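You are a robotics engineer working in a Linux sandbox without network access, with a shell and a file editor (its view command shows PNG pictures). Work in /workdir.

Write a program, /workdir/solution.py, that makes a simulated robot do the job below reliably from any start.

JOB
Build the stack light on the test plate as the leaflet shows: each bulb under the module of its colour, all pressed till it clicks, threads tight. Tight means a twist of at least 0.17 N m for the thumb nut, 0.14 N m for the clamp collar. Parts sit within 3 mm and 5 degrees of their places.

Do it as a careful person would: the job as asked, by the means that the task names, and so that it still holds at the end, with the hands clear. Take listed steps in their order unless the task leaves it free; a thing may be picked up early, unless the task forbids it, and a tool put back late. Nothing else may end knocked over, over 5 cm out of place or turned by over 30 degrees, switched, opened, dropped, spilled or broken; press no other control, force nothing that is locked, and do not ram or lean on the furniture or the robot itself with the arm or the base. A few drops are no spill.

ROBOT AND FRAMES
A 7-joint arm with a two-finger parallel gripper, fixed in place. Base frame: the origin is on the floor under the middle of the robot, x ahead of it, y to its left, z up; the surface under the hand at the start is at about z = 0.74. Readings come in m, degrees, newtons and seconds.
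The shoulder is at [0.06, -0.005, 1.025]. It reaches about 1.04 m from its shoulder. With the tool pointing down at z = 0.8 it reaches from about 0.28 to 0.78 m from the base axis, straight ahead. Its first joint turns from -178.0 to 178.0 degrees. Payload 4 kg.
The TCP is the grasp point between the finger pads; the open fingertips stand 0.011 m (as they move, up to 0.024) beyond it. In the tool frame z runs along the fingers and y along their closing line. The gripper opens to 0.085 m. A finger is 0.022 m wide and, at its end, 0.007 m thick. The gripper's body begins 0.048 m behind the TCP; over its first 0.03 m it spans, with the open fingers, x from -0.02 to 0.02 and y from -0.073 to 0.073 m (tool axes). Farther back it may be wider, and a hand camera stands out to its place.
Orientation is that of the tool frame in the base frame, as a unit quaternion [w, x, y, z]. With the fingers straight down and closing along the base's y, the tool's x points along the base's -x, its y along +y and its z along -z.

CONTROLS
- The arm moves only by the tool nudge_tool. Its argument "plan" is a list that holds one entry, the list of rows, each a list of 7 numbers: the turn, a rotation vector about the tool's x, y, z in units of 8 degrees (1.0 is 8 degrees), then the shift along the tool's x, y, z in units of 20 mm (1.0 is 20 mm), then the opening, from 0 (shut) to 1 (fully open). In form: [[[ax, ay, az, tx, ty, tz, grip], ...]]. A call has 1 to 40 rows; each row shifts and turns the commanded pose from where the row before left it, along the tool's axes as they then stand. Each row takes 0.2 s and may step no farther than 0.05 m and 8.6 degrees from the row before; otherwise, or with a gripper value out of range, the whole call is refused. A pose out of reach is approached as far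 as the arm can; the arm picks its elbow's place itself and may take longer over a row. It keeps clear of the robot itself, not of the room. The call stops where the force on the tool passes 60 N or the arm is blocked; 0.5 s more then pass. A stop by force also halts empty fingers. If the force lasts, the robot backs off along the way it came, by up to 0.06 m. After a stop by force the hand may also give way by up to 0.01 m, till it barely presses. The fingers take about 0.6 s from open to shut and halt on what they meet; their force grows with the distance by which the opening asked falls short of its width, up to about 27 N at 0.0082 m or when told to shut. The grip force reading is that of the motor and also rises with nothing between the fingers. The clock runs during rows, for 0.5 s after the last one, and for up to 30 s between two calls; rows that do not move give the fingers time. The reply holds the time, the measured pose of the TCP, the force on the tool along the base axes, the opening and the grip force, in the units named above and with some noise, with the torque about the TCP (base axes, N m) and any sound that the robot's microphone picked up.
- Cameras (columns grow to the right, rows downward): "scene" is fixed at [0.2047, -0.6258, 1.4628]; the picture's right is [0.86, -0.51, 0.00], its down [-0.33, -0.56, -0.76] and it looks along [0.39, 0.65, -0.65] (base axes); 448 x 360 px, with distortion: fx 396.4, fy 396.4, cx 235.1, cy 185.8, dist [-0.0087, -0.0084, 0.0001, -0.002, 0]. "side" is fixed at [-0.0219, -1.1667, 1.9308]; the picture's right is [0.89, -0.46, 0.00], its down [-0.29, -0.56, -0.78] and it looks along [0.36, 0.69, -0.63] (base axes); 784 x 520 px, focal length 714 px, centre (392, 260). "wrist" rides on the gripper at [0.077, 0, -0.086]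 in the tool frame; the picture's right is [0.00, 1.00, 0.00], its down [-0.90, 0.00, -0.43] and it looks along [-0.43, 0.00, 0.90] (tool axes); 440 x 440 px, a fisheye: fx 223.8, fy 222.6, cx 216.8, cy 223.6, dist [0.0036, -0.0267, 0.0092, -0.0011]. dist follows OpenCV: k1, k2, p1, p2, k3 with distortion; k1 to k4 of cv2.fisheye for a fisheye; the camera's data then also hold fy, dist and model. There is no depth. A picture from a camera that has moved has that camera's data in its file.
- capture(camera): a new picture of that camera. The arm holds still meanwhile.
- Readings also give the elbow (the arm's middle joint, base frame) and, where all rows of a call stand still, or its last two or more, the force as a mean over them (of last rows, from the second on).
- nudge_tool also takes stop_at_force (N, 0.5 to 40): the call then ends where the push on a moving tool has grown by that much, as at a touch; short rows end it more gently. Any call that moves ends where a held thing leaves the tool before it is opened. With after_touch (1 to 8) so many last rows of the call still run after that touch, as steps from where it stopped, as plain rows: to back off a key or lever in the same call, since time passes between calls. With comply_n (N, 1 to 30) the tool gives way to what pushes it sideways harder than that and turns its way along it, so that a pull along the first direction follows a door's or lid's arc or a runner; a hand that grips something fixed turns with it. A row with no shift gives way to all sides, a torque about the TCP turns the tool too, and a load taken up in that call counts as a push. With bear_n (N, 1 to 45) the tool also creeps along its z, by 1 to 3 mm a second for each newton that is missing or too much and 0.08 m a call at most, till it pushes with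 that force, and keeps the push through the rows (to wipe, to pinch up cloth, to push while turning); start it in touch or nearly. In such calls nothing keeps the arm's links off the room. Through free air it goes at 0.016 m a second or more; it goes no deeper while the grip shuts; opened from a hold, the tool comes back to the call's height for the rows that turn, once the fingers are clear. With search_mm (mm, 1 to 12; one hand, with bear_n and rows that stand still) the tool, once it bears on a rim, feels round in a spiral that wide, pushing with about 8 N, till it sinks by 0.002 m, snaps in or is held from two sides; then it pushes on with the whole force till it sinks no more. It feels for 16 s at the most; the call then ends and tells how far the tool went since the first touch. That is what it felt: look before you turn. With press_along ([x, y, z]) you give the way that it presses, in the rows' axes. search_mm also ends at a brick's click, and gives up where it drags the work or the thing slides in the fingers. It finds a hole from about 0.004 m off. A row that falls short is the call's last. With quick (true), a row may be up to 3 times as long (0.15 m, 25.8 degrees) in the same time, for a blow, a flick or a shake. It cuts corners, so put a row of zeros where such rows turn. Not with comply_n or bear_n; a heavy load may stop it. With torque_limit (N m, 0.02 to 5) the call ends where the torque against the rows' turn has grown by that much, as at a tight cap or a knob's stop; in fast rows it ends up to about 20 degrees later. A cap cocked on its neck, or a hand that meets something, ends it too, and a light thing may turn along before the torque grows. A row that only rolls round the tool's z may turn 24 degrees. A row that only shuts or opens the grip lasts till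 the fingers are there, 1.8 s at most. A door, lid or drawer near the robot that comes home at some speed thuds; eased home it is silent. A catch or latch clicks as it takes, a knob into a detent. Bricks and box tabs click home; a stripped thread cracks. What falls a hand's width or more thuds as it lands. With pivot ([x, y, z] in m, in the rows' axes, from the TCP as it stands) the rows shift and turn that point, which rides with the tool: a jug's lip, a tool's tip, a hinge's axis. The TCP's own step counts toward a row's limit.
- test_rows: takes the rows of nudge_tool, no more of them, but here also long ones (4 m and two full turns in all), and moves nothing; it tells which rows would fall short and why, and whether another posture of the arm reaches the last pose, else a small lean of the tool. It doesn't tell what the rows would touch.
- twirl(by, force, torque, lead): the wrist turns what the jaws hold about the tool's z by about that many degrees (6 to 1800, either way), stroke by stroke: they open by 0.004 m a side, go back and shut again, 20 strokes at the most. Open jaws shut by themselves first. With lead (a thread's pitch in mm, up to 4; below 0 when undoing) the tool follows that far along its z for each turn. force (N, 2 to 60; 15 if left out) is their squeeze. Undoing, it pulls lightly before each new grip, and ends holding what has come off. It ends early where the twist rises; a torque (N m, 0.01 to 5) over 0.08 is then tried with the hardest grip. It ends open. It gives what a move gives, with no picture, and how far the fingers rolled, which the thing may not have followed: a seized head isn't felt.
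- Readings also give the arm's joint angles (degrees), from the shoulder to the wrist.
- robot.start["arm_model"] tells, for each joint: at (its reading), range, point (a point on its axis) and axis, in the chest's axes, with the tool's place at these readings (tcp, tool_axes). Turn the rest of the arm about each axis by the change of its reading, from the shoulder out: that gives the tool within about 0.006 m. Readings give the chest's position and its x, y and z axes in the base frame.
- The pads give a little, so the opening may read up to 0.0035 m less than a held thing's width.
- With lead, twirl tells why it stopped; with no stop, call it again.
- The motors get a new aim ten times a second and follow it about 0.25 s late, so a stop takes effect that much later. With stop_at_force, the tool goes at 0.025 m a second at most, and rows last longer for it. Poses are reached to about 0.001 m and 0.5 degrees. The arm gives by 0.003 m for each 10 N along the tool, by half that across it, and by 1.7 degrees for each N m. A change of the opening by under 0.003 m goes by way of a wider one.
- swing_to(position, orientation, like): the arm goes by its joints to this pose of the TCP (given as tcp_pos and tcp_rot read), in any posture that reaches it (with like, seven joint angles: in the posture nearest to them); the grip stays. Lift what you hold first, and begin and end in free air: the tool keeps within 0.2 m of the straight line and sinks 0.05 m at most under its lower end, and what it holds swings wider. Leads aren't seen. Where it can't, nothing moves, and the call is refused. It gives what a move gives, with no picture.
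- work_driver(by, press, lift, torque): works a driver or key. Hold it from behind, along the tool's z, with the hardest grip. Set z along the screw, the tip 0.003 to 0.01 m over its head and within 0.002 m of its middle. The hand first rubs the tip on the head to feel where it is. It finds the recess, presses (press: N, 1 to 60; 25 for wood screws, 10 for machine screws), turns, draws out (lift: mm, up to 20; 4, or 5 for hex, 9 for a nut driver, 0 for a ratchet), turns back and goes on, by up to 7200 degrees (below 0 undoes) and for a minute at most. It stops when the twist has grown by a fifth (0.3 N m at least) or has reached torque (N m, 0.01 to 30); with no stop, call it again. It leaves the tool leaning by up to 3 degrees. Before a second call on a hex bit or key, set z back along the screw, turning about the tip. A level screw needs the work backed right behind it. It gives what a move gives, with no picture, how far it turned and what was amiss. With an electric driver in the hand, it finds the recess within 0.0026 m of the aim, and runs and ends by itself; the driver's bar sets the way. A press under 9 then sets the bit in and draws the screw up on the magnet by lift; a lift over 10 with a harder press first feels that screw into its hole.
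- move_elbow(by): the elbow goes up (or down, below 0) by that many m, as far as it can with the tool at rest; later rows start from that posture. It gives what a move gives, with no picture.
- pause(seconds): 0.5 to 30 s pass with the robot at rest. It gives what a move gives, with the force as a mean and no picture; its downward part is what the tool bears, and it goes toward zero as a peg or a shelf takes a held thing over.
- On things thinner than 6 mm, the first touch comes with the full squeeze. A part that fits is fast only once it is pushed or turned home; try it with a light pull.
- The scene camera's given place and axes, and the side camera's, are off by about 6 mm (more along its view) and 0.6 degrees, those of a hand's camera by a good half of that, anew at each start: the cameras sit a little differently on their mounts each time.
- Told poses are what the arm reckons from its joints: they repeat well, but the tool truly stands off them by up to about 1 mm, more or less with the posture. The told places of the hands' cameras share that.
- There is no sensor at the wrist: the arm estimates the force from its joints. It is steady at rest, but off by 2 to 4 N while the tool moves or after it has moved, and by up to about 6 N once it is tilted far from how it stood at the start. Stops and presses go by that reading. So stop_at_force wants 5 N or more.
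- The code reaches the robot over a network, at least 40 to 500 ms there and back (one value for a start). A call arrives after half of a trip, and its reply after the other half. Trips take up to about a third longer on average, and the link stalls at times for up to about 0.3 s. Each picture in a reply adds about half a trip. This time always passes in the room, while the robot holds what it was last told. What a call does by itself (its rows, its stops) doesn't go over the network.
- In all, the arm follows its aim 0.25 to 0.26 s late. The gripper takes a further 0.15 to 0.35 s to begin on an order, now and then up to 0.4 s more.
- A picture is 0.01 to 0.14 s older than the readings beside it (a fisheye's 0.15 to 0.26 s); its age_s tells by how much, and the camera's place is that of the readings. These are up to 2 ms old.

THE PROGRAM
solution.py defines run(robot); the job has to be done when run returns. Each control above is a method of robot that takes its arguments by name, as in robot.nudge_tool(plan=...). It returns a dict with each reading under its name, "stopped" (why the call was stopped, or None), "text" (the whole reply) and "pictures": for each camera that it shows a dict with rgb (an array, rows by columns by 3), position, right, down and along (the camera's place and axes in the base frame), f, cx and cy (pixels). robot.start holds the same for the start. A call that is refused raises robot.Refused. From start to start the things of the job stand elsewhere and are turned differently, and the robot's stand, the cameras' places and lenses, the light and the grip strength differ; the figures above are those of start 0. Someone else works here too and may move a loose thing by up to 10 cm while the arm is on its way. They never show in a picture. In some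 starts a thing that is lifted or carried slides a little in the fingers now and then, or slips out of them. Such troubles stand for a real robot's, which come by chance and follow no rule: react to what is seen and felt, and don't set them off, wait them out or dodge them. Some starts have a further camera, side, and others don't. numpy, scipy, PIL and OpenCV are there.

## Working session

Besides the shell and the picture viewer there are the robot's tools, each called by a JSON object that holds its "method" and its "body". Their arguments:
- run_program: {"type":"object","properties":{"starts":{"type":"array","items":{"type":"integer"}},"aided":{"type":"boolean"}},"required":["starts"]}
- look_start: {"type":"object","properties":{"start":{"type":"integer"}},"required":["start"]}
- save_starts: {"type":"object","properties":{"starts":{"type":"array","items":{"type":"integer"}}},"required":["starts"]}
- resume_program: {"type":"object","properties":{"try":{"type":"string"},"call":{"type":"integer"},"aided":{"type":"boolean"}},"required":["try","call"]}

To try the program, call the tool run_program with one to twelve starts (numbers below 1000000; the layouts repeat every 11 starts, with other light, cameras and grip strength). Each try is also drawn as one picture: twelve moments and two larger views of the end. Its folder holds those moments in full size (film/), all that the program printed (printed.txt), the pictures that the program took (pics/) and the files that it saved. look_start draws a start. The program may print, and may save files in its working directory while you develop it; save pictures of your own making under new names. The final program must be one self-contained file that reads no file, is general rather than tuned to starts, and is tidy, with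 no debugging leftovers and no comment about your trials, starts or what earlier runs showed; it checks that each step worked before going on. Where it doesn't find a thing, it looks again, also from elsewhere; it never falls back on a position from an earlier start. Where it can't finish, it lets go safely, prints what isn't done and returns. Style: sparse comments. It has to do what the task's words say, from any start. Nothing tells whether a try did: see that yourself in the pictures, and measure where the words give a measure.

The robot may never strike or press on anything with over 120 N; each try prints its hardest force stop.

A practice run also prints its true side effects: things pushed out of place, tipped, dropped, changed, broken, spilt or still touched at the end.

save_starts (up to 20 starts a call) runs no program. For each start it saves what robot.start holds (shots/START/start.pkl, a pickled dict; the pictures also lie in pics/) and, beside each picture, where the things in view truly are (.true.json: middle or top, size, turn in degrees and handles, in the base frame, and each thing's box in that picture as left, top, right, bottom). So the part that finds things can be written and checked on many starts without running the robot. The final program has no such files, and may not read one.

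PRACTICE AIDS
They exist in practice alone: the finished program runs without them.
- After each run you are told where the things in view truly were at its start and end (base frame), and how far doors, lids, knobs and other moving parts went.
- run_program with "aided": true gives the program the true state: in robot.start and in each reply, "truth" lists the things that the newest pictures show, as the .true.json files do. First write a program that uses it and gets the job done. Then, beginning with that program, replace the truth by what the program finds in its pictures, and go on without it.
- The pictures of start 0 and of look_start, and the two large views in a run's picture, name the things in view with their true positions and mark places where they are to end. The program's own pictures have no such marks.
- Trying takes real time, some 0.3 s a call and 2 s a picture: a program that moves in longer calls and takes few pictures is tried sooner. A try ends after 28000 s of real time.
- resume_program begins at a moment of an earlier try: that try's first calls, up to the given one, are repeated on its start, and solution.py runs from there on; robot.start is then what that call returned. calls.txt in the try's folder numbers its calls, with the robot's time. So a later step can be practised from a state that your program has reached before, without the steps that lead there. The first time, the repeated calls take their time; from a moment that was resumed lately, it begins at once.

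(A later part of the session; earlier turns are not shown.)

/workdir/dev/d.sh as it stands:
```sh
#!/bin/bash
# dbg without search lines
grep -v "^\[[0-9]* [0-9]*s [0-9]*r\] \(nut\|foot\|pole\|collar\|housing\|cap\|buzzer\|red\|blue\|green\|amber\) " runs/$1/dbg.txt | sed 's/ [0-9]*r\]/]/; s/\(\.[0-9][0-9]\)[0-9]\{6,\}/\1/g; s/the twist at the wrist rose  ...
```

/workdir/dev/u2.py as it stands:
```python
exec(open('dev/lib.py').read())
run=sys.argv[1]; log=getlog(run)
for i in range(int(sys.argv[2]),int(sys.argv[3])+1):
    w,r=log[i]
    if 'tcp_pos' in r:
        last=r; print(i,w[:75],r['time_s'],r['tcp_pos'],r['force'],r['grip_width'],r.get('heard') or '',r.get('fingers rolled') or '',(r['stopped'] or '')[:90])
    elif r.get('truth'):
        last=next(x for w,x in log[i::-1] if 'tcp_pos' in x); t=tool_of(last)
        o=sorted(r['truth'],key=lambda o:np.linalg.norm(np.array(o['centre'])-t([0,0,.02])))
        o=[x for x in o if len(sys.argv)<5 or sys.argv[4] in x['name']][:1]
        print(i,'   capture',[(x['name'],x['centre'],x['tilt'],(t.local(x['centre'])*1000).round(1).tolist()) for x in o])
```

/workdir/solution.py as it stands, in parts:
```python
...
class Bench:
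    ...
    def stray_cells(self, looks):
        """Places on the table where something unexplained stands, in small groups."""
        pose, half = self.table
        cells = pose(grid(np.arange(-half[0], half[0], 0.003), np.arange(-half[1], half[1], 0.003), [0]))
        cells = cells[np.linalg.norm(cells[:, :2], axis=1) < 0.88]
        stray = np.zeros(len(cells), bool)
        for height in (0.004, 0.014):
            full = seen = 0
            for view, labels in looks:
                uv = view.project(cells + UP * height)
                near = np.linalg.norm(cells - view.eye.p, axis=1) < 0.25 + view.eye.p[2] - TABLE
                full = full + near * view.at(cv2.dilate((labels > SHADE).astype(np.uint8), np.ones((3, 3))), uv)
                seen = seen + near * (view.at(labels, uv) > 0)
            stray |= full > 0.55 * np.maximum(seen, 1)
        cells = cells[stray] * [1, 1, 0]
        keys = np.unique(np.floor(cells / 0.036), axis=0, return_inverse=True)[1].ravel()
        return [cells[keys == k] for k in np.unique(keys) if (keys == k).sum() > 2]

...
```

{"method": "run_program", "body": {"starts": [12,15,17,18,19,20,21,22], "aided": true}}

```text
start 12: the program ran to its end; ended at 1179 s after 358 calls; force stops 0; side effects: none; picture: runs/015_start12/film.png
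truly, at the start (base frame, m): tower foot middle [0.684, -0.121, 0.756], turned 98.0 degrees; thumb nut middle [0.55, -0.019, 0.747], turned 63.0 degrees; thumb nut middle [0.44, 0.07, 0.747], turned -96.0 degrees; tower pole middle [0.598, -0.23, 0.781], turned -90.0 degrees; clamp collar middle [0.525, -0.206, 0.747], turned -8.0 degrees; terminal housing middle [0.525, 0.38, 0.761], turned 84.0 degrees; led bulb middle [0.668, -0.011, 0.747], turned 90.0 degrees; light module middle [0.423, 0.407, 0.761], turned -61.0 degrees; led bulb middle [0.371, -0.138, 0.755], turned -142.0 degrees; light module middle [0.684, 0.235, 0.761], turned -118.0 degrees; led bulb middle [0.671, 0.009, 0.755], turned -144.0 degrees; light module middle [0.442, -0.023, 0.761], turned 138.0 degrees; led bulb middle [0.75, 0.07, 0.755], turned 56.0 degrees; light module middle [0.454, 0.221, 0.761], turned 100.0 degrees; buzzer middle [0.766, 0.321, 0.756], turned 24.0 degrees; top cap middle [0.666, 0.142, 0.749], turned -178.0 degrees
truly, at the end (base frame, m): tower foot middle [0.558, 0.12, 0.764], turned 90.0 degrees; thumb nut middle [0.558, 0.174, 0.761], turned 50.0 degrees; thumb nut middle [0.558, 0.066, 0.761], turned -126.0 degrees; tower pole middle [0.558, 0.12, 0.791], turned -60.0 degrees; clamp collar middle [0.558, 0.12, 0.778], turned 37.0 degrees; terminal housing middle [0.558, 0.12, 0.835], turned 54.0 degrees; light module middle [0.558, 0.12, 0.871], turned -92.0 degrees; led bulb middle [0.558, 0.12, 0.898], turned -97.0 degrees; light module middle [0.558, 0.12, 0.907], turned -119.0 degrees; led bulb middle [0.558, 0.12, 0.934], turned -130.0 degrees; light module middle [0.558, 0.12, 0.943], turned 152.0 degrees; led bulb middle [0.558, 0.12, 0.971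], turned 71.0 degrees; light module middle [0.558, 0.12, 0.98], turned 86.0 degrees; buzzer middle [0.558, 0.12, 1.011], turned 9.0 degrees; top cap middle [0.558, 0.12, 1.03], turned -178.0 degrees
the stack light is built
real 1699 calls 359

start 15: the program ran to its end; ended at 800 s after 199 calls; force stops 0; side effects: none; picture: runs/015_start15/film.png
truly, at the start (base frame, m): tower foot middle [0.377, 0.05, 0.756], turned -96.0 degrees; thumb nut middle [0.601, 0.202, 0.747], turned 60.0 degrees; thumb nut middle [0.465, -0.079, 0.747], turned -1.0 degrees; tower pole middle [0.598, -0.33, 0.781], turned -90.0 degrees; clamp collar middle [0.454, -0.243, 0.747], turned 112.0 degrees; terminal housing middle [0.837, 0.315, 0.761], turned -147.0 degrees; led bulb middle [0.446, -0.337, 0.755], turned -173.0 degrees; light module middle [0.543, 0.295, 0.761], turned 59.0 degrees; led bulb middle [0.377, -0.13, 0.755], turned 12.0 degrees; light module middle [0.342, 0.235, 0.761], turned 174.0 degrees; led bulb middle [0.544, -0.262, 0.755], turned -45.0 degrees; light module middle [0.459, 0.17, 0.761], turned -126.0 degrees; led bulb middle [0.617, -0.377, 0.755], turned 107.0 degrees; light module middle [0.67, 0.212, 0.761], turned 44.0 degrees; buzzer middle [0.679, 0.042, 0.756], turned 176.0 degrees; top cap middle [0.748, 0.303, 0.749], turned -86.0 degrees
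truly, at the end (base frame, m): tower foot middle [0.559, 0.02, 0.764], turned -90.0 degrees; thumb nut middle [0.558, 0.074, 0.761], turned 30.0 degrees; thumb nut middle [0.558, -0.034, 0.761], turned -15.0 degrees; tower pole middle [0.559, 0.02, 0.791], turned -60.0 degrees; clamp collar middle [0.559, 0.02, 0.778], turned 142.0 degrees; terminal housing middle [0.837, 0.315, 0.761], turned -147.0 degrees; led bulb middle [0.446, -0.337, 0.755], turned -173.0 degrees; light module middle [0.543, 0.295, 0.761], turned 59.0 degrees; led bulb middle [0.377, -0.13, 0.755], turned 12.0 degrees; light module middle [0.342, 0.235, 0.761], turned 174.0 degrees; led bulb middle [0.544, -0.262, 0.755], turned -45.0 degrees; light module middle [0.459, 0.17, 0.761], turned -126.0 degrees; led bulb middle [0.617, -0.377, 0.755], turned 107.0 degrees; light module middle [0.67, 0.212, 0.761], turned 44.0 degrees; buzzer middle [0.679, 0.042, 0.756], turned 176.0 degrees; top cap middle [0.748, 0.303, 0.749], turned -86.0 degrees
stopped: the housing was not found
not done: the housing is not fitted; the blue bulb is not fitted; the blue module is not fitted; the green bulb is not fitted; the green module is not fitted; the amber bulb is not fitted; the amber module is not fitted; the red bulb is not fitted; the red module is not fitted; the buzzer is not fitted; the cap is not fitted
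real 1296 calls 200

start 17: the program ran to its end; ended at 985 s after 323 calls; force stops 0; side effects: none; picture: runs/015_start17/film.png
truly, at the start (base frame, m): tower foot middle [0.799, 0.261, 0.756], turned 31.0 degrees; thumb nut middle [0.731, 0.15, 0.747], turned -25.0 degrees; thumb nut middle [0.516, -0.105, 0.747], turned -73.0 degrees; tower pole middle [0.598, -0.18, 0.781], turned -90.0 degrees; clamp collar middle [0.561, 0.001, 0.747], turned 35.0 degrees; terminal housing middle [0.48, 0.039, 0.761], turned 107.0 degrees; led bulb middle [0.667, 0.044, 0.755], turned -163.0 degrees; light module middle [0.409, 0.404, 0.761], turned -57.0 degrees; led bulb middle [0.628, -0.107, 0.755], turned -32.0 degrees; light module middle [0.732, 0.369, 0.761], turned 130.0 degrees; led bulb middle [0.68, -0.023, 0.755], turned 118.0 degrees; light module middle [0.568, 0.316, 0.761], turned 99.0 degrees; led bulb middle [0.444, 0.274, 0.755], turned -22.0 degrees; light module middle [0.569, 0.465, 0.761], turned 114.0 degrees; buzzer middle [0.413, 0.188, 0.756], turned -113.0 degrees; top cap middle [0.629, 0.186, 0.749], turned 32.0 degrees
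truly, at the end (base frame, m): tower foot middle [0.558, 0.171, 0.764], turned 90.0 degrees; thumb nut middle [0.558, 0.116, 0.761], turned -75.0 degrees; thumb nut middle [0.558, 0.224, 0.761], turned -65.0 degrees; tower pole middle [0.558, 0.171, 0.791], turned -60.0 degrees; clamp collar middle [0.558, 0.171, 0.778], turned 50.0 degrees; terminal housing middle [0.558, 0.171, 0.835], turned 122.0 degrees; led bulb middle [0.558, 0.171, 0.862], turned -148.0 degrees; light module middle [0.558, 0.171, 0.871], turned -86.0 degrees; led bulb middle [0.558, 0.171, 0.898], turned -2.0 degrees; light module middle [0.558, 0.171, 0.907], turned 115.0 degrees; led bulb middle [0.558, 0.171, 0.934], turned 134.0 degrees; light module middle [0.558, 0.171, 0.943], turned 84.0 degrees; led bulb middle [0.558, 0.171, 0.971], turned -36.0 degrees; light module middle [0.558, 0.171, 0.98], turned 85.0 degrees; buzzer middle [0.558, 0.171, 1.011], turned -121.0 degrees; top cap middle [0.558, 0.171, 1.03], turned 107.0 degrees
the stack light is built
real 1540 calls 324

start 18: the program ran to its end; ended at 1058 s after 319 calls; force stops 0; side effects: none; picture: runs/015_start18/film.png
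truly, at the start (base frame, m): tower foot middle [0.737, 0.274, 0.756], turned 102.0 degrees; thumb nut middle [0.376, 0.084, 0.747], turned -12.0 degrees; thumb nut middle [0.686, 0.049, 0.747], turned 167.0 degrees; tower pole middle [0.598, -0.23, 0.781], turned -90.0 degrees; clamp collar middle [0.45, -0.064, 0.747], turned 12.0 degrees; terminal housing middle [0.479, 0.16, 0.761], turned 2.0 degrees; led bulb middle [0.535, -0.119, 0.755], turned -142.0 degrees; light module middle [0.553, 0.272, 0.761], turned -33.0 degrees; led bulb middle [0.507, -0.029, 0.755], turned 53.0 degrees; light module middle [0.427, 0.271, 0.761], turned 47.0 degrees; led bulb middle [0.473, -0.115, 0.755], turned 175.0 degrees; light module middle [0.598, 0.46, 0.761], turned 176.0 degrees; led bulb middle [0.42, 0.017, 0.755], turned 178.0 degrees; light module middle [0.395, 0.358, 0.761], turned 40.0 degrees; buzzer middle [0.673, 0.118, 0.756], turned -68.0 degrees; top cap middle [0.753, 0.412, 0.749], turned -118.0 degrees
truly, at the end (base frame, m): tower foot middle [0.559, 0.121, 0.764], turned 90.0 degrees; thumb nut middle [0.558, 0.174, 0.761], turned -30.0 degrees; thumb nut middle [0.558, 0.066, 0.761], turned 104.0 degrees; tower pole middle [0.559, 0.121, 0.791], turned -61.0 degrees; clamp collar middle [0.559, 0.121, 0.778], turned 41.0 degrees; terminal housing middle [0.559, 0.121, 0.835], turned 2.0 degrees; led bulb middle [0.559, 0.121, 0.862], turned -113.0 degrees; light module middle [0.559, 0.121, 0.871], turned -49.0 degrees; led bulb middle [0.559, 0.121, 0.898], turned 68.0 degrees; light module middle [0.559, 0.121, 0.907], turned 31.0 degrees; led bulb middle [0.559, 0.121, 0.934], turned -155.0 degrees; light module middle [0.559, 0.121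, 0.943], turned 146.0 degrees; led bulb middle [0.559, 0.121, 0.971], turned -167.0 degrees; light module middle [0.559, 0.121, 0.98], turned 9.0 degrees; buzzer middle [0.559, 0.121, 1.011], turned -99.0 degrees; top cap middle [0.559, 0.121, 1.03], turned -134.0 degrees
the stack light is built
real 1585 calls 320

start 19: the program ran to its end; ended at 1069 s after 348 calls; force stops 0; side effects: none; picture: runs/015_start19/film.png
truly, at the start (base frame, m): tower foot middle [0.667, 0.07, 0.756], turned 19.0 degrees; thumb nut middle [0.373, -0.377, 0.747], turned -58.0 degrees; thumb nut middle [0.628, -0.228, 0.747], turned 0.0 degrees; tower pole middle [0.598, -0.48, 0.781], turned -90.0 degrees; clamp collar middle [0.681, -0.377, 0.747], turned -29.0 degrees; terminal housing middle [0.431, -0.21, 0.761], turned 124.0 degrees; led bulb middle [0.64, -0.175, 0.755], turned 109.0 degrees; light module middle [0.504, 0.162, 0.761], turned -33.0 degrees; led bulb middle [0.721, -0.199, 0.755], turned 2.0 degrees; light module middle [0.72, -0.131, 0.761], turned 98.0 degrees; led bulb middle [0.666, -0.098, 0.755], turned 102.0 degrees; light module middle [0.682, -0.033, 0.761], turned -84.0 degrees; led bulb middle [0.744, -0.298, 0.755], turned -33.0 degrees; light module middle [0.602, 0.191, 0.761], turned 144.0 degrees; buzzer middle [0.483, 0.045, 0.756], turned -125.0 degrees; top cap middle [0.791, 0.118, 0.749], turned 91.0 degrees
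truly, at the end (base frame, m): tower foot middle [0.559, -0.13, 0.764], turned -90.0 degrees; thumb nut middle [0.558, -0.076, 0.761], turned -42.0 degrees; thumb nut middle [0.558, -0.184, 0.761], turned 25.0 degrees; tower pole middle [0.559, -0.13, 0.791], turned -60.0 degrees; clamp collar middle [0.559, -0.13, 0.778], turned -58.0 degrees; terminal housing middle [0.559, -0.13, 0.835], turned 139.0 degrees; led bulb middle [0.559, -0.13, 0.862], turned 109.0 degrees; light module middle [0.559, -0.13, 0.871], turned -63.0 degrees; led bulb middle [0.559, -0.13, 0.898], turned 1.0 degrees; light module middle [0.559, -0.13, 0.907], turned 97.0 degrees; led bulb middle [0.559, -0.13, 0.934], turned 102.0 degrees; light module middle [0.559, -0.13, 0.943], turned -99.0 degrees; led bulb middle [0.559, -0.13, 0.971], turned -33.0 degrees; light module middle [0.559, -0.13, 0.98], turned 113.0 degrees; buzzer middle [0.559, -0.13, 1.011], turned -141.0 degrees; top cap middle [0.559, -0.13, 1.03], turned 61.0 degrees
the collar has been moved; trying again
the stack light is built
real 1661 calls 349

start 20: the program ran to its end; ended at 1065 s after 324 calls; force stops 0; side effects: none; picture: runs/015_start20/film.png
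truly, at the start (base frame, m): tower foot middle [0.667, 0.137, 0.756], turned -98.0 degrees; thumb nut middle [0.676, 0.036, 0.747], turned 81.0 degrees; thumb nut middle [0.507, -0.005, 0.747], turned 40.0 degrees; tower pole middle [0.598, -0.18, 0.781], turned -90.0 degrees; clamp collar middle [0.677, -0.104, 0.747], turned -162.0 degrees; terminal housing middle [0.488, 0.521, 0.761], turned 126.0 degrees; led bulb middle [0.735, 0.162, 0.755], turned 56.0 degrees; light module middle [0.656, 0.458, 0.761], turned -68.0 degrees; led bulb middle [0.748, -0.044, 0.755], turned 62.0 degrees; light module middle [0.638, 0.36, 0.761], turned -163.0 degrees; led bulb middle [0.756, 0.003, 0.755], turned 153.0 degrees; light module middle [0.427, 0.382, 0.761], turned 163.0 degrees; led bulb middle [0.697, 0.269, 0.755], turned -117.0 degrees; light module middle [0.374, 0.223, 0.761], turned 29.0 degrees; buzzer middle [0.445, 0.125, 0.756], turned -178.0 degrees; top cap middle [0.783, 0.351, 0.749], turned 103.0 degrees
truly, at the end (base frame, m): tower foot middle [0.558, 0.17, 0.764], turned -90.0 degrees; thumb nut middle [0.558, 0.116, 0.761], turned 71.0 degrees; thumb nut middle [0.558, 0.224, 0.761], turned 45.0 degrees; tower pole middle [0.558, 0.17, 0.791], turned -45.0 degrees; clamp collar middle [0.558, 0.17, 0.778], turned -132.0 degrees; terminal housing middle [0.558, 0.17, 0.835], turned 95.0 degrees; led bulb middle [0.558, 0.17, 0.862], turned 41.0 degrees; light module middle [0.558, 0.17, 0.871], turned -83.0 degrees; led bulb middle [0.558, 0.17, 0.898], turned 32.0 degrees; light module middle [0.558, 0.17, 0.907], turned -178.0 degrees; led bulb middle [0.558, 0.17, 0.934], turned 168.0 degrees; light module middle [0.558, 0.17, 0.943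], turned 133.0 degrees; led bulb middle [0.558, 0.17, 0.971], turned -117.0 degrees; light module middle [0.558, 0.17, 0.98], turned 14.0 degrees; buzzer middle [0.558, 0.17, 1.011], turned -148.0 degrees; top cap middle [0.558, 0.17, 1.03], turned 103.0 degrees
the foot is not as it was seen before; trying again
the stack light is built
real 1603 calls 325

start 21: the program ran to its end; ended at 1040 s after 333 calls; force stops 0; side effects: none; picture: runs/015_start21/film.png
truly, at the start (base frame, m): tower foot middle [0.751, 0.035, 0.756], turned 32.0 degrees; thumb nut middle [0.501, 0.179, 0.747], turned 84.0 degrees; thumb nut middle [0.575, -0.036, 0.747], turned -142.0 degrees; tower pole middle [0.648, -0.18, 0.781], turned -90.0 degrees; clamp collar middle [0.435, -0.041, 0.747], turned 170.0 degrees; terminal housing middle [0.735, 0.243, 0.761], turned -76.0 degrees; led bulb middle [0.766, 0.149, 0.755], turned 91.0 degrees; light module middle [0.485, 0.292, 0.761], turned -37.0 degrees; led bulb middle [0.68, 0.184, 0.755], turned -27.0 degrees; light module middle [0.631, 0.485, 0.761], turned 163.0 degrees; led bulb middle [0.48, -0.174, 0.755], turned -123.0 degrees; light module middle [0.631, 0.329, 0.761], turned 66.0 degrees; led bulb middle [0.623, 0.078, 0.755], turned 92.0 degrees; light module middle [0.532, 0.485, 0.761], turned 75.0 degrees; buzzer middle [0.838, 0.26, 0.756], turned 0.0 degrees; top cap middle [0.718, 0.425, 0.749], turned -41.0 degrees
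truly, at the end (base frame, m): tower foot middle [0.608, 0.17, 0.764], turned 90.0 degrees; thumb nut middle [0.608, 0.116, 0.761], turned 97.0 degrees; thumb nut middle [0.608, 0.224, 0.761], turned -135.0 degrees; tower pole middle [0.608, 0.17, 0.791], turned -60.0 degrees; clamp collar middle [0.608, 0.17, 0.778], turned 113.0 degrees; terminal housing middle [0.608, 0.17, 0.835], turned -76.0 degrees; led bulb middle [0.608, 0.17, 0.862], turned 92.0 degrees; light module middle [0.608, 0.17, 0.871], turned -52.0 degrees; led bulb middle [0.608, 0.17, 0.898], turned -26.0 degrees; light module middle [0.608, 0.17, 0.907], turned 134.0 degrees; led bulb middle [0.608, 0.17, 0.934], turned -78.0 degrees; light module middle [0.608, 0.17, 0.943], turned 52.0 degrees; led bulb middle [0.608, 0.17, 0.971], turned -163.0 degrees; light module middle [0.608, 0.17, 0.98], turned 45.0 degrees; buzzer middle [0.608, 0.17, 1.011], turned 15.0 degrees; top cap middle [0.608, 0.17, 1.03], turned -56.0 degrees
the nut has been moved; trying again
the stack light is built
real 1586 calls 334

start 22: the program ran to its end; ended at 1122 s after 322 calls; force stops 0; side effects: none; picture: runs/015_start22/film.png
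truly, at the start (base frame, m): tower foot middle [0.705, -0.152, 0.756], turned -178.0 degrees; thumb nut middle [0.408, -0.264, 0.747], turned 65.0 degrees; thumb nut middle [0.676, -0.063, 0.747], turned 4.0 degrees; tower pole middle [0.598, -0.28, 0.781], turned -90.0 degrees; clamp collar middle [0.361, -0.119, 0.747], turned -130.0 degrees; terminal housing middle [0.41, 0.116, 0.761], turned -143.0 degrees; led bulb middle [0.486, 0.068, 0.755], turned 5.0 degrees; light module middle [0.521, 0.225, 0.761], turned -83.0 degrees; led bulb middle [0.719, -0.305, 0.755], turned 50.0 degrees; light module middle [0.688, 0.379, 0.761], turned 61.0 degrees; led bulb middle [0.507, -0.063, 0.755], turned -126.0 degrees; light module middle [0.726, 0.288, 0.761], turned 160.0 degrees; led bulb middle [0.433, -0.195, 0.755], turned 63.0 degrees; light module middle [0.504, 0.358, 0.761], turned -150.0 degrees; buzzer middle [0.655, 0.09, 0.756], turned 78.0 degrees; top cap middle [0.76, 0.206, 0.749], turned 167.0 degrees
truly, at the end (base frame, m): tower foot middle [0.558, 0.07, 0.764], turned -90.0 degrees; thumb nut middle [0.558, 0.016, 0.761], turned 90.0 degrees; thumb nut middle [0.558, 0.124, 0.761], turned -1.0 degrees; tower pole middle [0.558, 0.07, 0.791], turned -60.0 degrees; clamp collar middle [0.558, 0.07, 0.778], turned -99.0 degrees; terminal housing middle [0.558, 0.07, 0.835], turned -158.0 degrees; led bulb middle [0.558, 0.07, 0.862], turned -25.0 degrees; light module middle [0.558, 0.07, 0.871], turned -98.0 degrees; led bulb middle [0.558, 0.07, 0.898], turned 81.0 degrees; light module middle [0.558, 0.07, 0.907], turned 32.0 degrees; led bulb middle [0.558, 0.07, 0.934], turned -112.0 degrees; light module middle [0.558, 0.07, 0.943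], turned 145.0 degrees; led bulb middle [0.558, 0.07, 0.971], turned 93.0 degrees; light module middle [0.558, 0.07, 0.98], turned 179.0 degrees; buzzer middle [0.558, 0.07, 1.011], turned 78.0 degrees; top cap middle [0.558, 0.07, 1.03], turned 152.0 degrees
the stack light is built
real 1646 calls 323
```

```bash
cd /workdir; sed -i 's/axis=1) < 0.88\]/axis=1) < 0.96]/' src/c_world.py; cp solution.py v/sol_015.py; dev/d.sh 015_start12 | sed -n '/===== blue bulb/,/===== green bulb/p'; python3 dev/u2.py 015_start12 200 240 bulb | grep capture; for s in 12 17 18 19 20 21 22; do echo s$s; dev/d.sh 015_start$s | grep "twirl" | cut -d' ' -f4- | awk '{printf "%s%s ", ($1=="TIGHT"?"T":""), ($1=="TIGHT"?$2:$1)}'; echo; dev/d.sh 015_start$s | grep "gap" | cut -d' ' -f4- | tr '\n' ' '; echo; dev/d.sh 015_start$s | grep "pop\|thud\|regrip\|pressed\|gone\|crack"; done
```

```text
[160 800s] ===== blue bulb
[160 800s] grip amber bulb False 0 0
[163 806s] sight amber bulb [-0. 0.2 0. ] 0.58 0.92
[165 810s] sight amber bulb [0.2 0.1 0. ] 0.59 0.87
[167 812s] hold [ 0. -0.2 24.7] 0.56 0.0148
[171 823s] put down True [ 0.8 -0.1 0.2]
[172 825s] grip blue bulb False 1 0
[175 828s] sight blue bulb [0.1 0.2 0. ] 0.71 0.98
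[177 833s] sight blue bulb [-0. -0.5 0. ] 0.45 0.98
[179 835s] hold [-1.4 0.4 18.7] 0.36 0.0148
[183 849s] put down True [ 0.2 -0.1 -0.7]
[184 851s] grip blue bulb False -85 -40
[187 855s] sight blue bulb [-2.2 -0.1 0. ] 0.75 0.85
[189 860s] sight blue bulb [0.9 1.7 0. ] 0.83 None
[192 863s] hold [ 4.9 -0.2 21.8] 0.34 0.0148
[196 877s] put down True [ 0.5 -0.3 -0.7]
[197 879s] grip blue bulb True 0 0
[201 888s] sight blue bulb [ 0.4 -0.7 0. ] 0.55 0.88
[203 892s] sight blue bulb [0.2 0.3 0. ] 0.54 0.84
[205 894s] hold [-1.1 -0.3 20.4] 0.38 0.0148
[208 899s] in hand [ 0.02 0.07 -0. ] 0.48 0.0148
[208 899s] stack housing [-0.66 -0.56 0. ] 0.59 0.96
[210 905s] heard snap
[210 905s] gap 0.3 [1.9 1.1]
[213 909s] shows blue bulb 0.93 0.58
[213 909s] ===== blue module
[213 909s] grip blue module True 0 0
[216 914s] sight blue module [-0.5 -0.7 0. ] 0.58 0.88
[218 918s] sight blue module [-0.1 0. 0. ] 0.48 0.93
[220 921s] hold [ 0.6 -0.3 18. ] 0.47 0.0491
[224 929s] in hand [-0.02 -0.06 -0. ] 0.63 0.0491
[224 929s] stack housing [-0.3 -0.02 0. ] 0.42 None
[227 936s] heard snap
[227 936s] gap -0.1 [0.8 0.7]
[230 940s] shows blue module 0.97 0.66
[230 940s] ===== green bulb
201    capture [('led bulb', [0.688, -0.01, 0.755], 0, [-1.1, 1.0, 71.0])]
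203    capture [('led bulb', [0.688, -0.01, 0.755], 0, [-1.7, 1.4, 24.0])]
205    capture [('led bulb', [0.688, -0.009, 0.755], 0, [-1.8, 0.4, 24.2])]
208    capture [('led bulb', [0.557, 0.119, 0.892], 5, [-2.3, 0.7, 24.0])]
213    capture [('led bulb', [0.558, 0.12, 0.862], 0, [0.9, 0.1, 52.0])]
216    capture [('led bulb', [0.558, 0.12, 0.862], 0, [-125.3, 292.3, -43.6])]
218    capture [('led bulb', [0.558, 0.12, 0.862], 0, [-124.3, 292.2, -87.8])]
220    capture [('led bulb', [0.558, 0.12, 0.862], 0, [-124.4, 292.0, -87.6])]
224    capture [('led bulb', [0.558, 0.12, 0.862], 0, [1.3, -0.1, 63.9])]
230    capture [('led bulb', [0.558, 0.12, 0.862], 0, [0.2, -0.4, 57.4])]
233    capture [('led bulb', [0.371, -0.138, 0.755], 0, [0.7, 0.5, 70.6])]
235    capture [('led bulb', [0.371, -0.138, 0.755], 0, [0.0, 1.6, 25.2])]
238    capture [('led bulb', [0.371, -0.137, 0.755], 0, [0.3, 0.2, 24.0])]
s12
930.0 930.0 T300.0 120.0 T1.0 910.0 910.0 T332.0 T1.0 120.0 930.0 T123.0 T2.0 T2.0 
0.1 [0.7 1. ] 0.2 [-0. 0.8] 0.5 [0.2 1. ] 0.0 [-0.5 0.3] 0.4 [-0. 0.8] 0.1 [-0.3 0.4] 0.3 [1.9 1.1] -0.1 [0.8 0.7] -0.2 [0.4 0.7] -0.2 [0.6 0.3] 0.1 [1.1 1. ] -0.4 [0.3 0.3] -0.3 [1.2 0.6] -0.3 [0.5 0.3] -0.3 [1. 1.1] -0.1 [1.1 0.7] 
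s17
920.0 920.0 T316.0 120.0 120.0 910.0 910.0 T332.0 120.0 120.0 920.0 T141.0 T11.0 T1.0 
-1.0 [0.4 0.3] 1.0 [0.6 0.2] 0.5 [ 0.9 -0. ] 0.2 [0.6 0.2] 0.1 [ 0.2 -0.1] -0.1 [-0.2 0. ] 0.2 [0.4 0.7] 0.1 [0.6 1. ] -0.2 [0.9 0.6] 0.1 [0.4 0.5] -0.0 [0.9 0.8] -1.2 [-0.3 0.8] 0.7 [1.3 0.5] -0.5 [1.2 0.4] 2.5 [1.8 0.6] -0.7 [0.5 0.1] 
s18
920.0 920.0 T362.0 120.0 120.0 910.0 910.0 T381.0 120.0 120.0 930.0 T123.0 T17.0 T22.0 
0.0 [0.8 0.2] 0.9 [ 0.2 -0.3] 0.5 [ 0.1 -0.2] 0.1 [1. 0.2] 0.3 [0.3 0.1] 0.2 [ 0.6 -0.2] -0.1 [0.5 0. ] 0.2 [ 1. -0.] -0.1 [ 1.4 -0.2] 0.0 [0.9 0.2] -0.0 [ 1. -0.1] 0.4 [ 0.5 -0.1] -0.3 [1.4 0.5] -0.2 [1. 0.2] -0.4 [1.3 0.6] 0.5 [1.9 0.5] 
s19
920.0 920.0 T342.0 120.0 120.0 930.0 930.0 T300.0 120.0 120.0 930.0 T141.0 T2.0 T1.0 
0.0 [-0.3 0.1] 0.2 [-0.4 -0.4] 0.7 [ 0.5 -0.6] 0.0 [-0.5 -0.7] 28.4 [-0.2 -0.6] 0.0 [-1. -1.] 0.1 [-0.9 -0.5] 0.5 [-0.1 -0.6] -0.1 [ 0.1 -0.7] 0.2 [ 0.3 -0.9] -0.4 [-0.4 -1. ] 0.2 [ 0.6 -1. ] -0.5 [-0.4 -0.6] -0.3 [ 0.6 -0.7] -0.6 [-0.1 -0.3] -0.5 [ 0.3 -0.9] 0.0 [ 0.4 -0.7] 
[125 590s] gone collar [ 0.682 -0.377 0.747] -1.13
s20
930.0 930.0 T301.0 T17.0 120.0 920.0 920.0 T342.0 T22.0 120.0 920.0 T141.0 T11.0 T8.0 
-0.1 [ 0.3 -0.3] 0.5 [-0.4 -0.2] 0.7 [-0. -0.7] 0.1 [-0.1 -0.7] 0.3 [-0.1 -0.4] -0.2 [ 0.1 -0.7] 0.1 [ 0.1 -0.2] 0.1 [0.2 0.2] -0.1 [ 0.4 -0.1] 0.0 [ 0.3 -0.2] 0.0 [ 0.6 -0.1] -0.3 [ 0.5 -0.5] -0.3 [ 1.1 -0.1] -0.4 [ 0.5 -0.5] -0.4 [0.5 0.1] 0.5 [ 1.2 -0.4] 
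s21
920.0 910.0 T332.0 120.0 120.0 910.0 910.0 T371.0 120.0 120.0 920.0 T238.0 T1.0 T2.0 
0.2 [ 0.7 -0.4] 0.6 [-0.2 -0.2] 0.7 [-0.2 -0.8] -0.6 [-2. -0.2] 1.6 [-0.2 -0.3] 0.5 [-0.7 -0.7] 0.0 [-1.3 -0.5] -0.4 [-0.7 -0.3] -0.0 [-0.1 -0.2] -0.0 [ 0.2 -0.7] 0.2 [ 0.3 -0.4] -0.5 [-0. -0.7] -0.3 [ 0.3 -0.4] -0.3 [-0.3 -0. ] -0.7 [ 0.2 -0.3] 0.1 [ 0.8 -0.7] 
[48 118s] gone nut [0.502 0.179 0.747] -0.54
s22
930.0 930.0 T300.0 120.0 120.0 920.0 920.0 T342.0 120.0 120.0 920.0 T142.0 T1.0 T2.0 
-0.1 [ 0.7 -0.5] 0.6 [ 0.6 -0.5] 0.7 [ 1. -0.4] 0.0 [-0.4 -1. ] 3.5 [-0.1 -0.4] -0.0 [ 0.3 -0.8] 0.4 [ 0.2 -0.8] -0.2 [ 0.7 -0.6] -0.2 [ 0.7 -1. ] -0.1 [ 1.1 -0.4] -0.1 [ 0.5 -0.3] 0.0 [ 1.1 -0.7] -0.5 [ 0.5 -0.5] 0.0 [ 0.6 -0.5] -0.3 [-0.2 -0.8] -0.6 [ 0.8 -0.5] 0.1 [ 1.2 -0.1] 
```

```bash
cd /workdir; cat src/*.py > solution.py; python3 -c "import solution"; cat > dev/sum.sh <<'E'
#!/bin/bash
for d in runs/$1_start*; do r=$(basename $d); echo "== $r $(dev/d.sh $r | head -1 | cut -d' ' -f3-4)"; dev/d.sh $r | grep "PRINT\|pop\|thud\|regrip\|pressed\|gone\|crack\|DROP" | cut -c1-150 | head -${2:-14}; done
E
chmod +x dev/sum.sh
```

```text
(no output)
```

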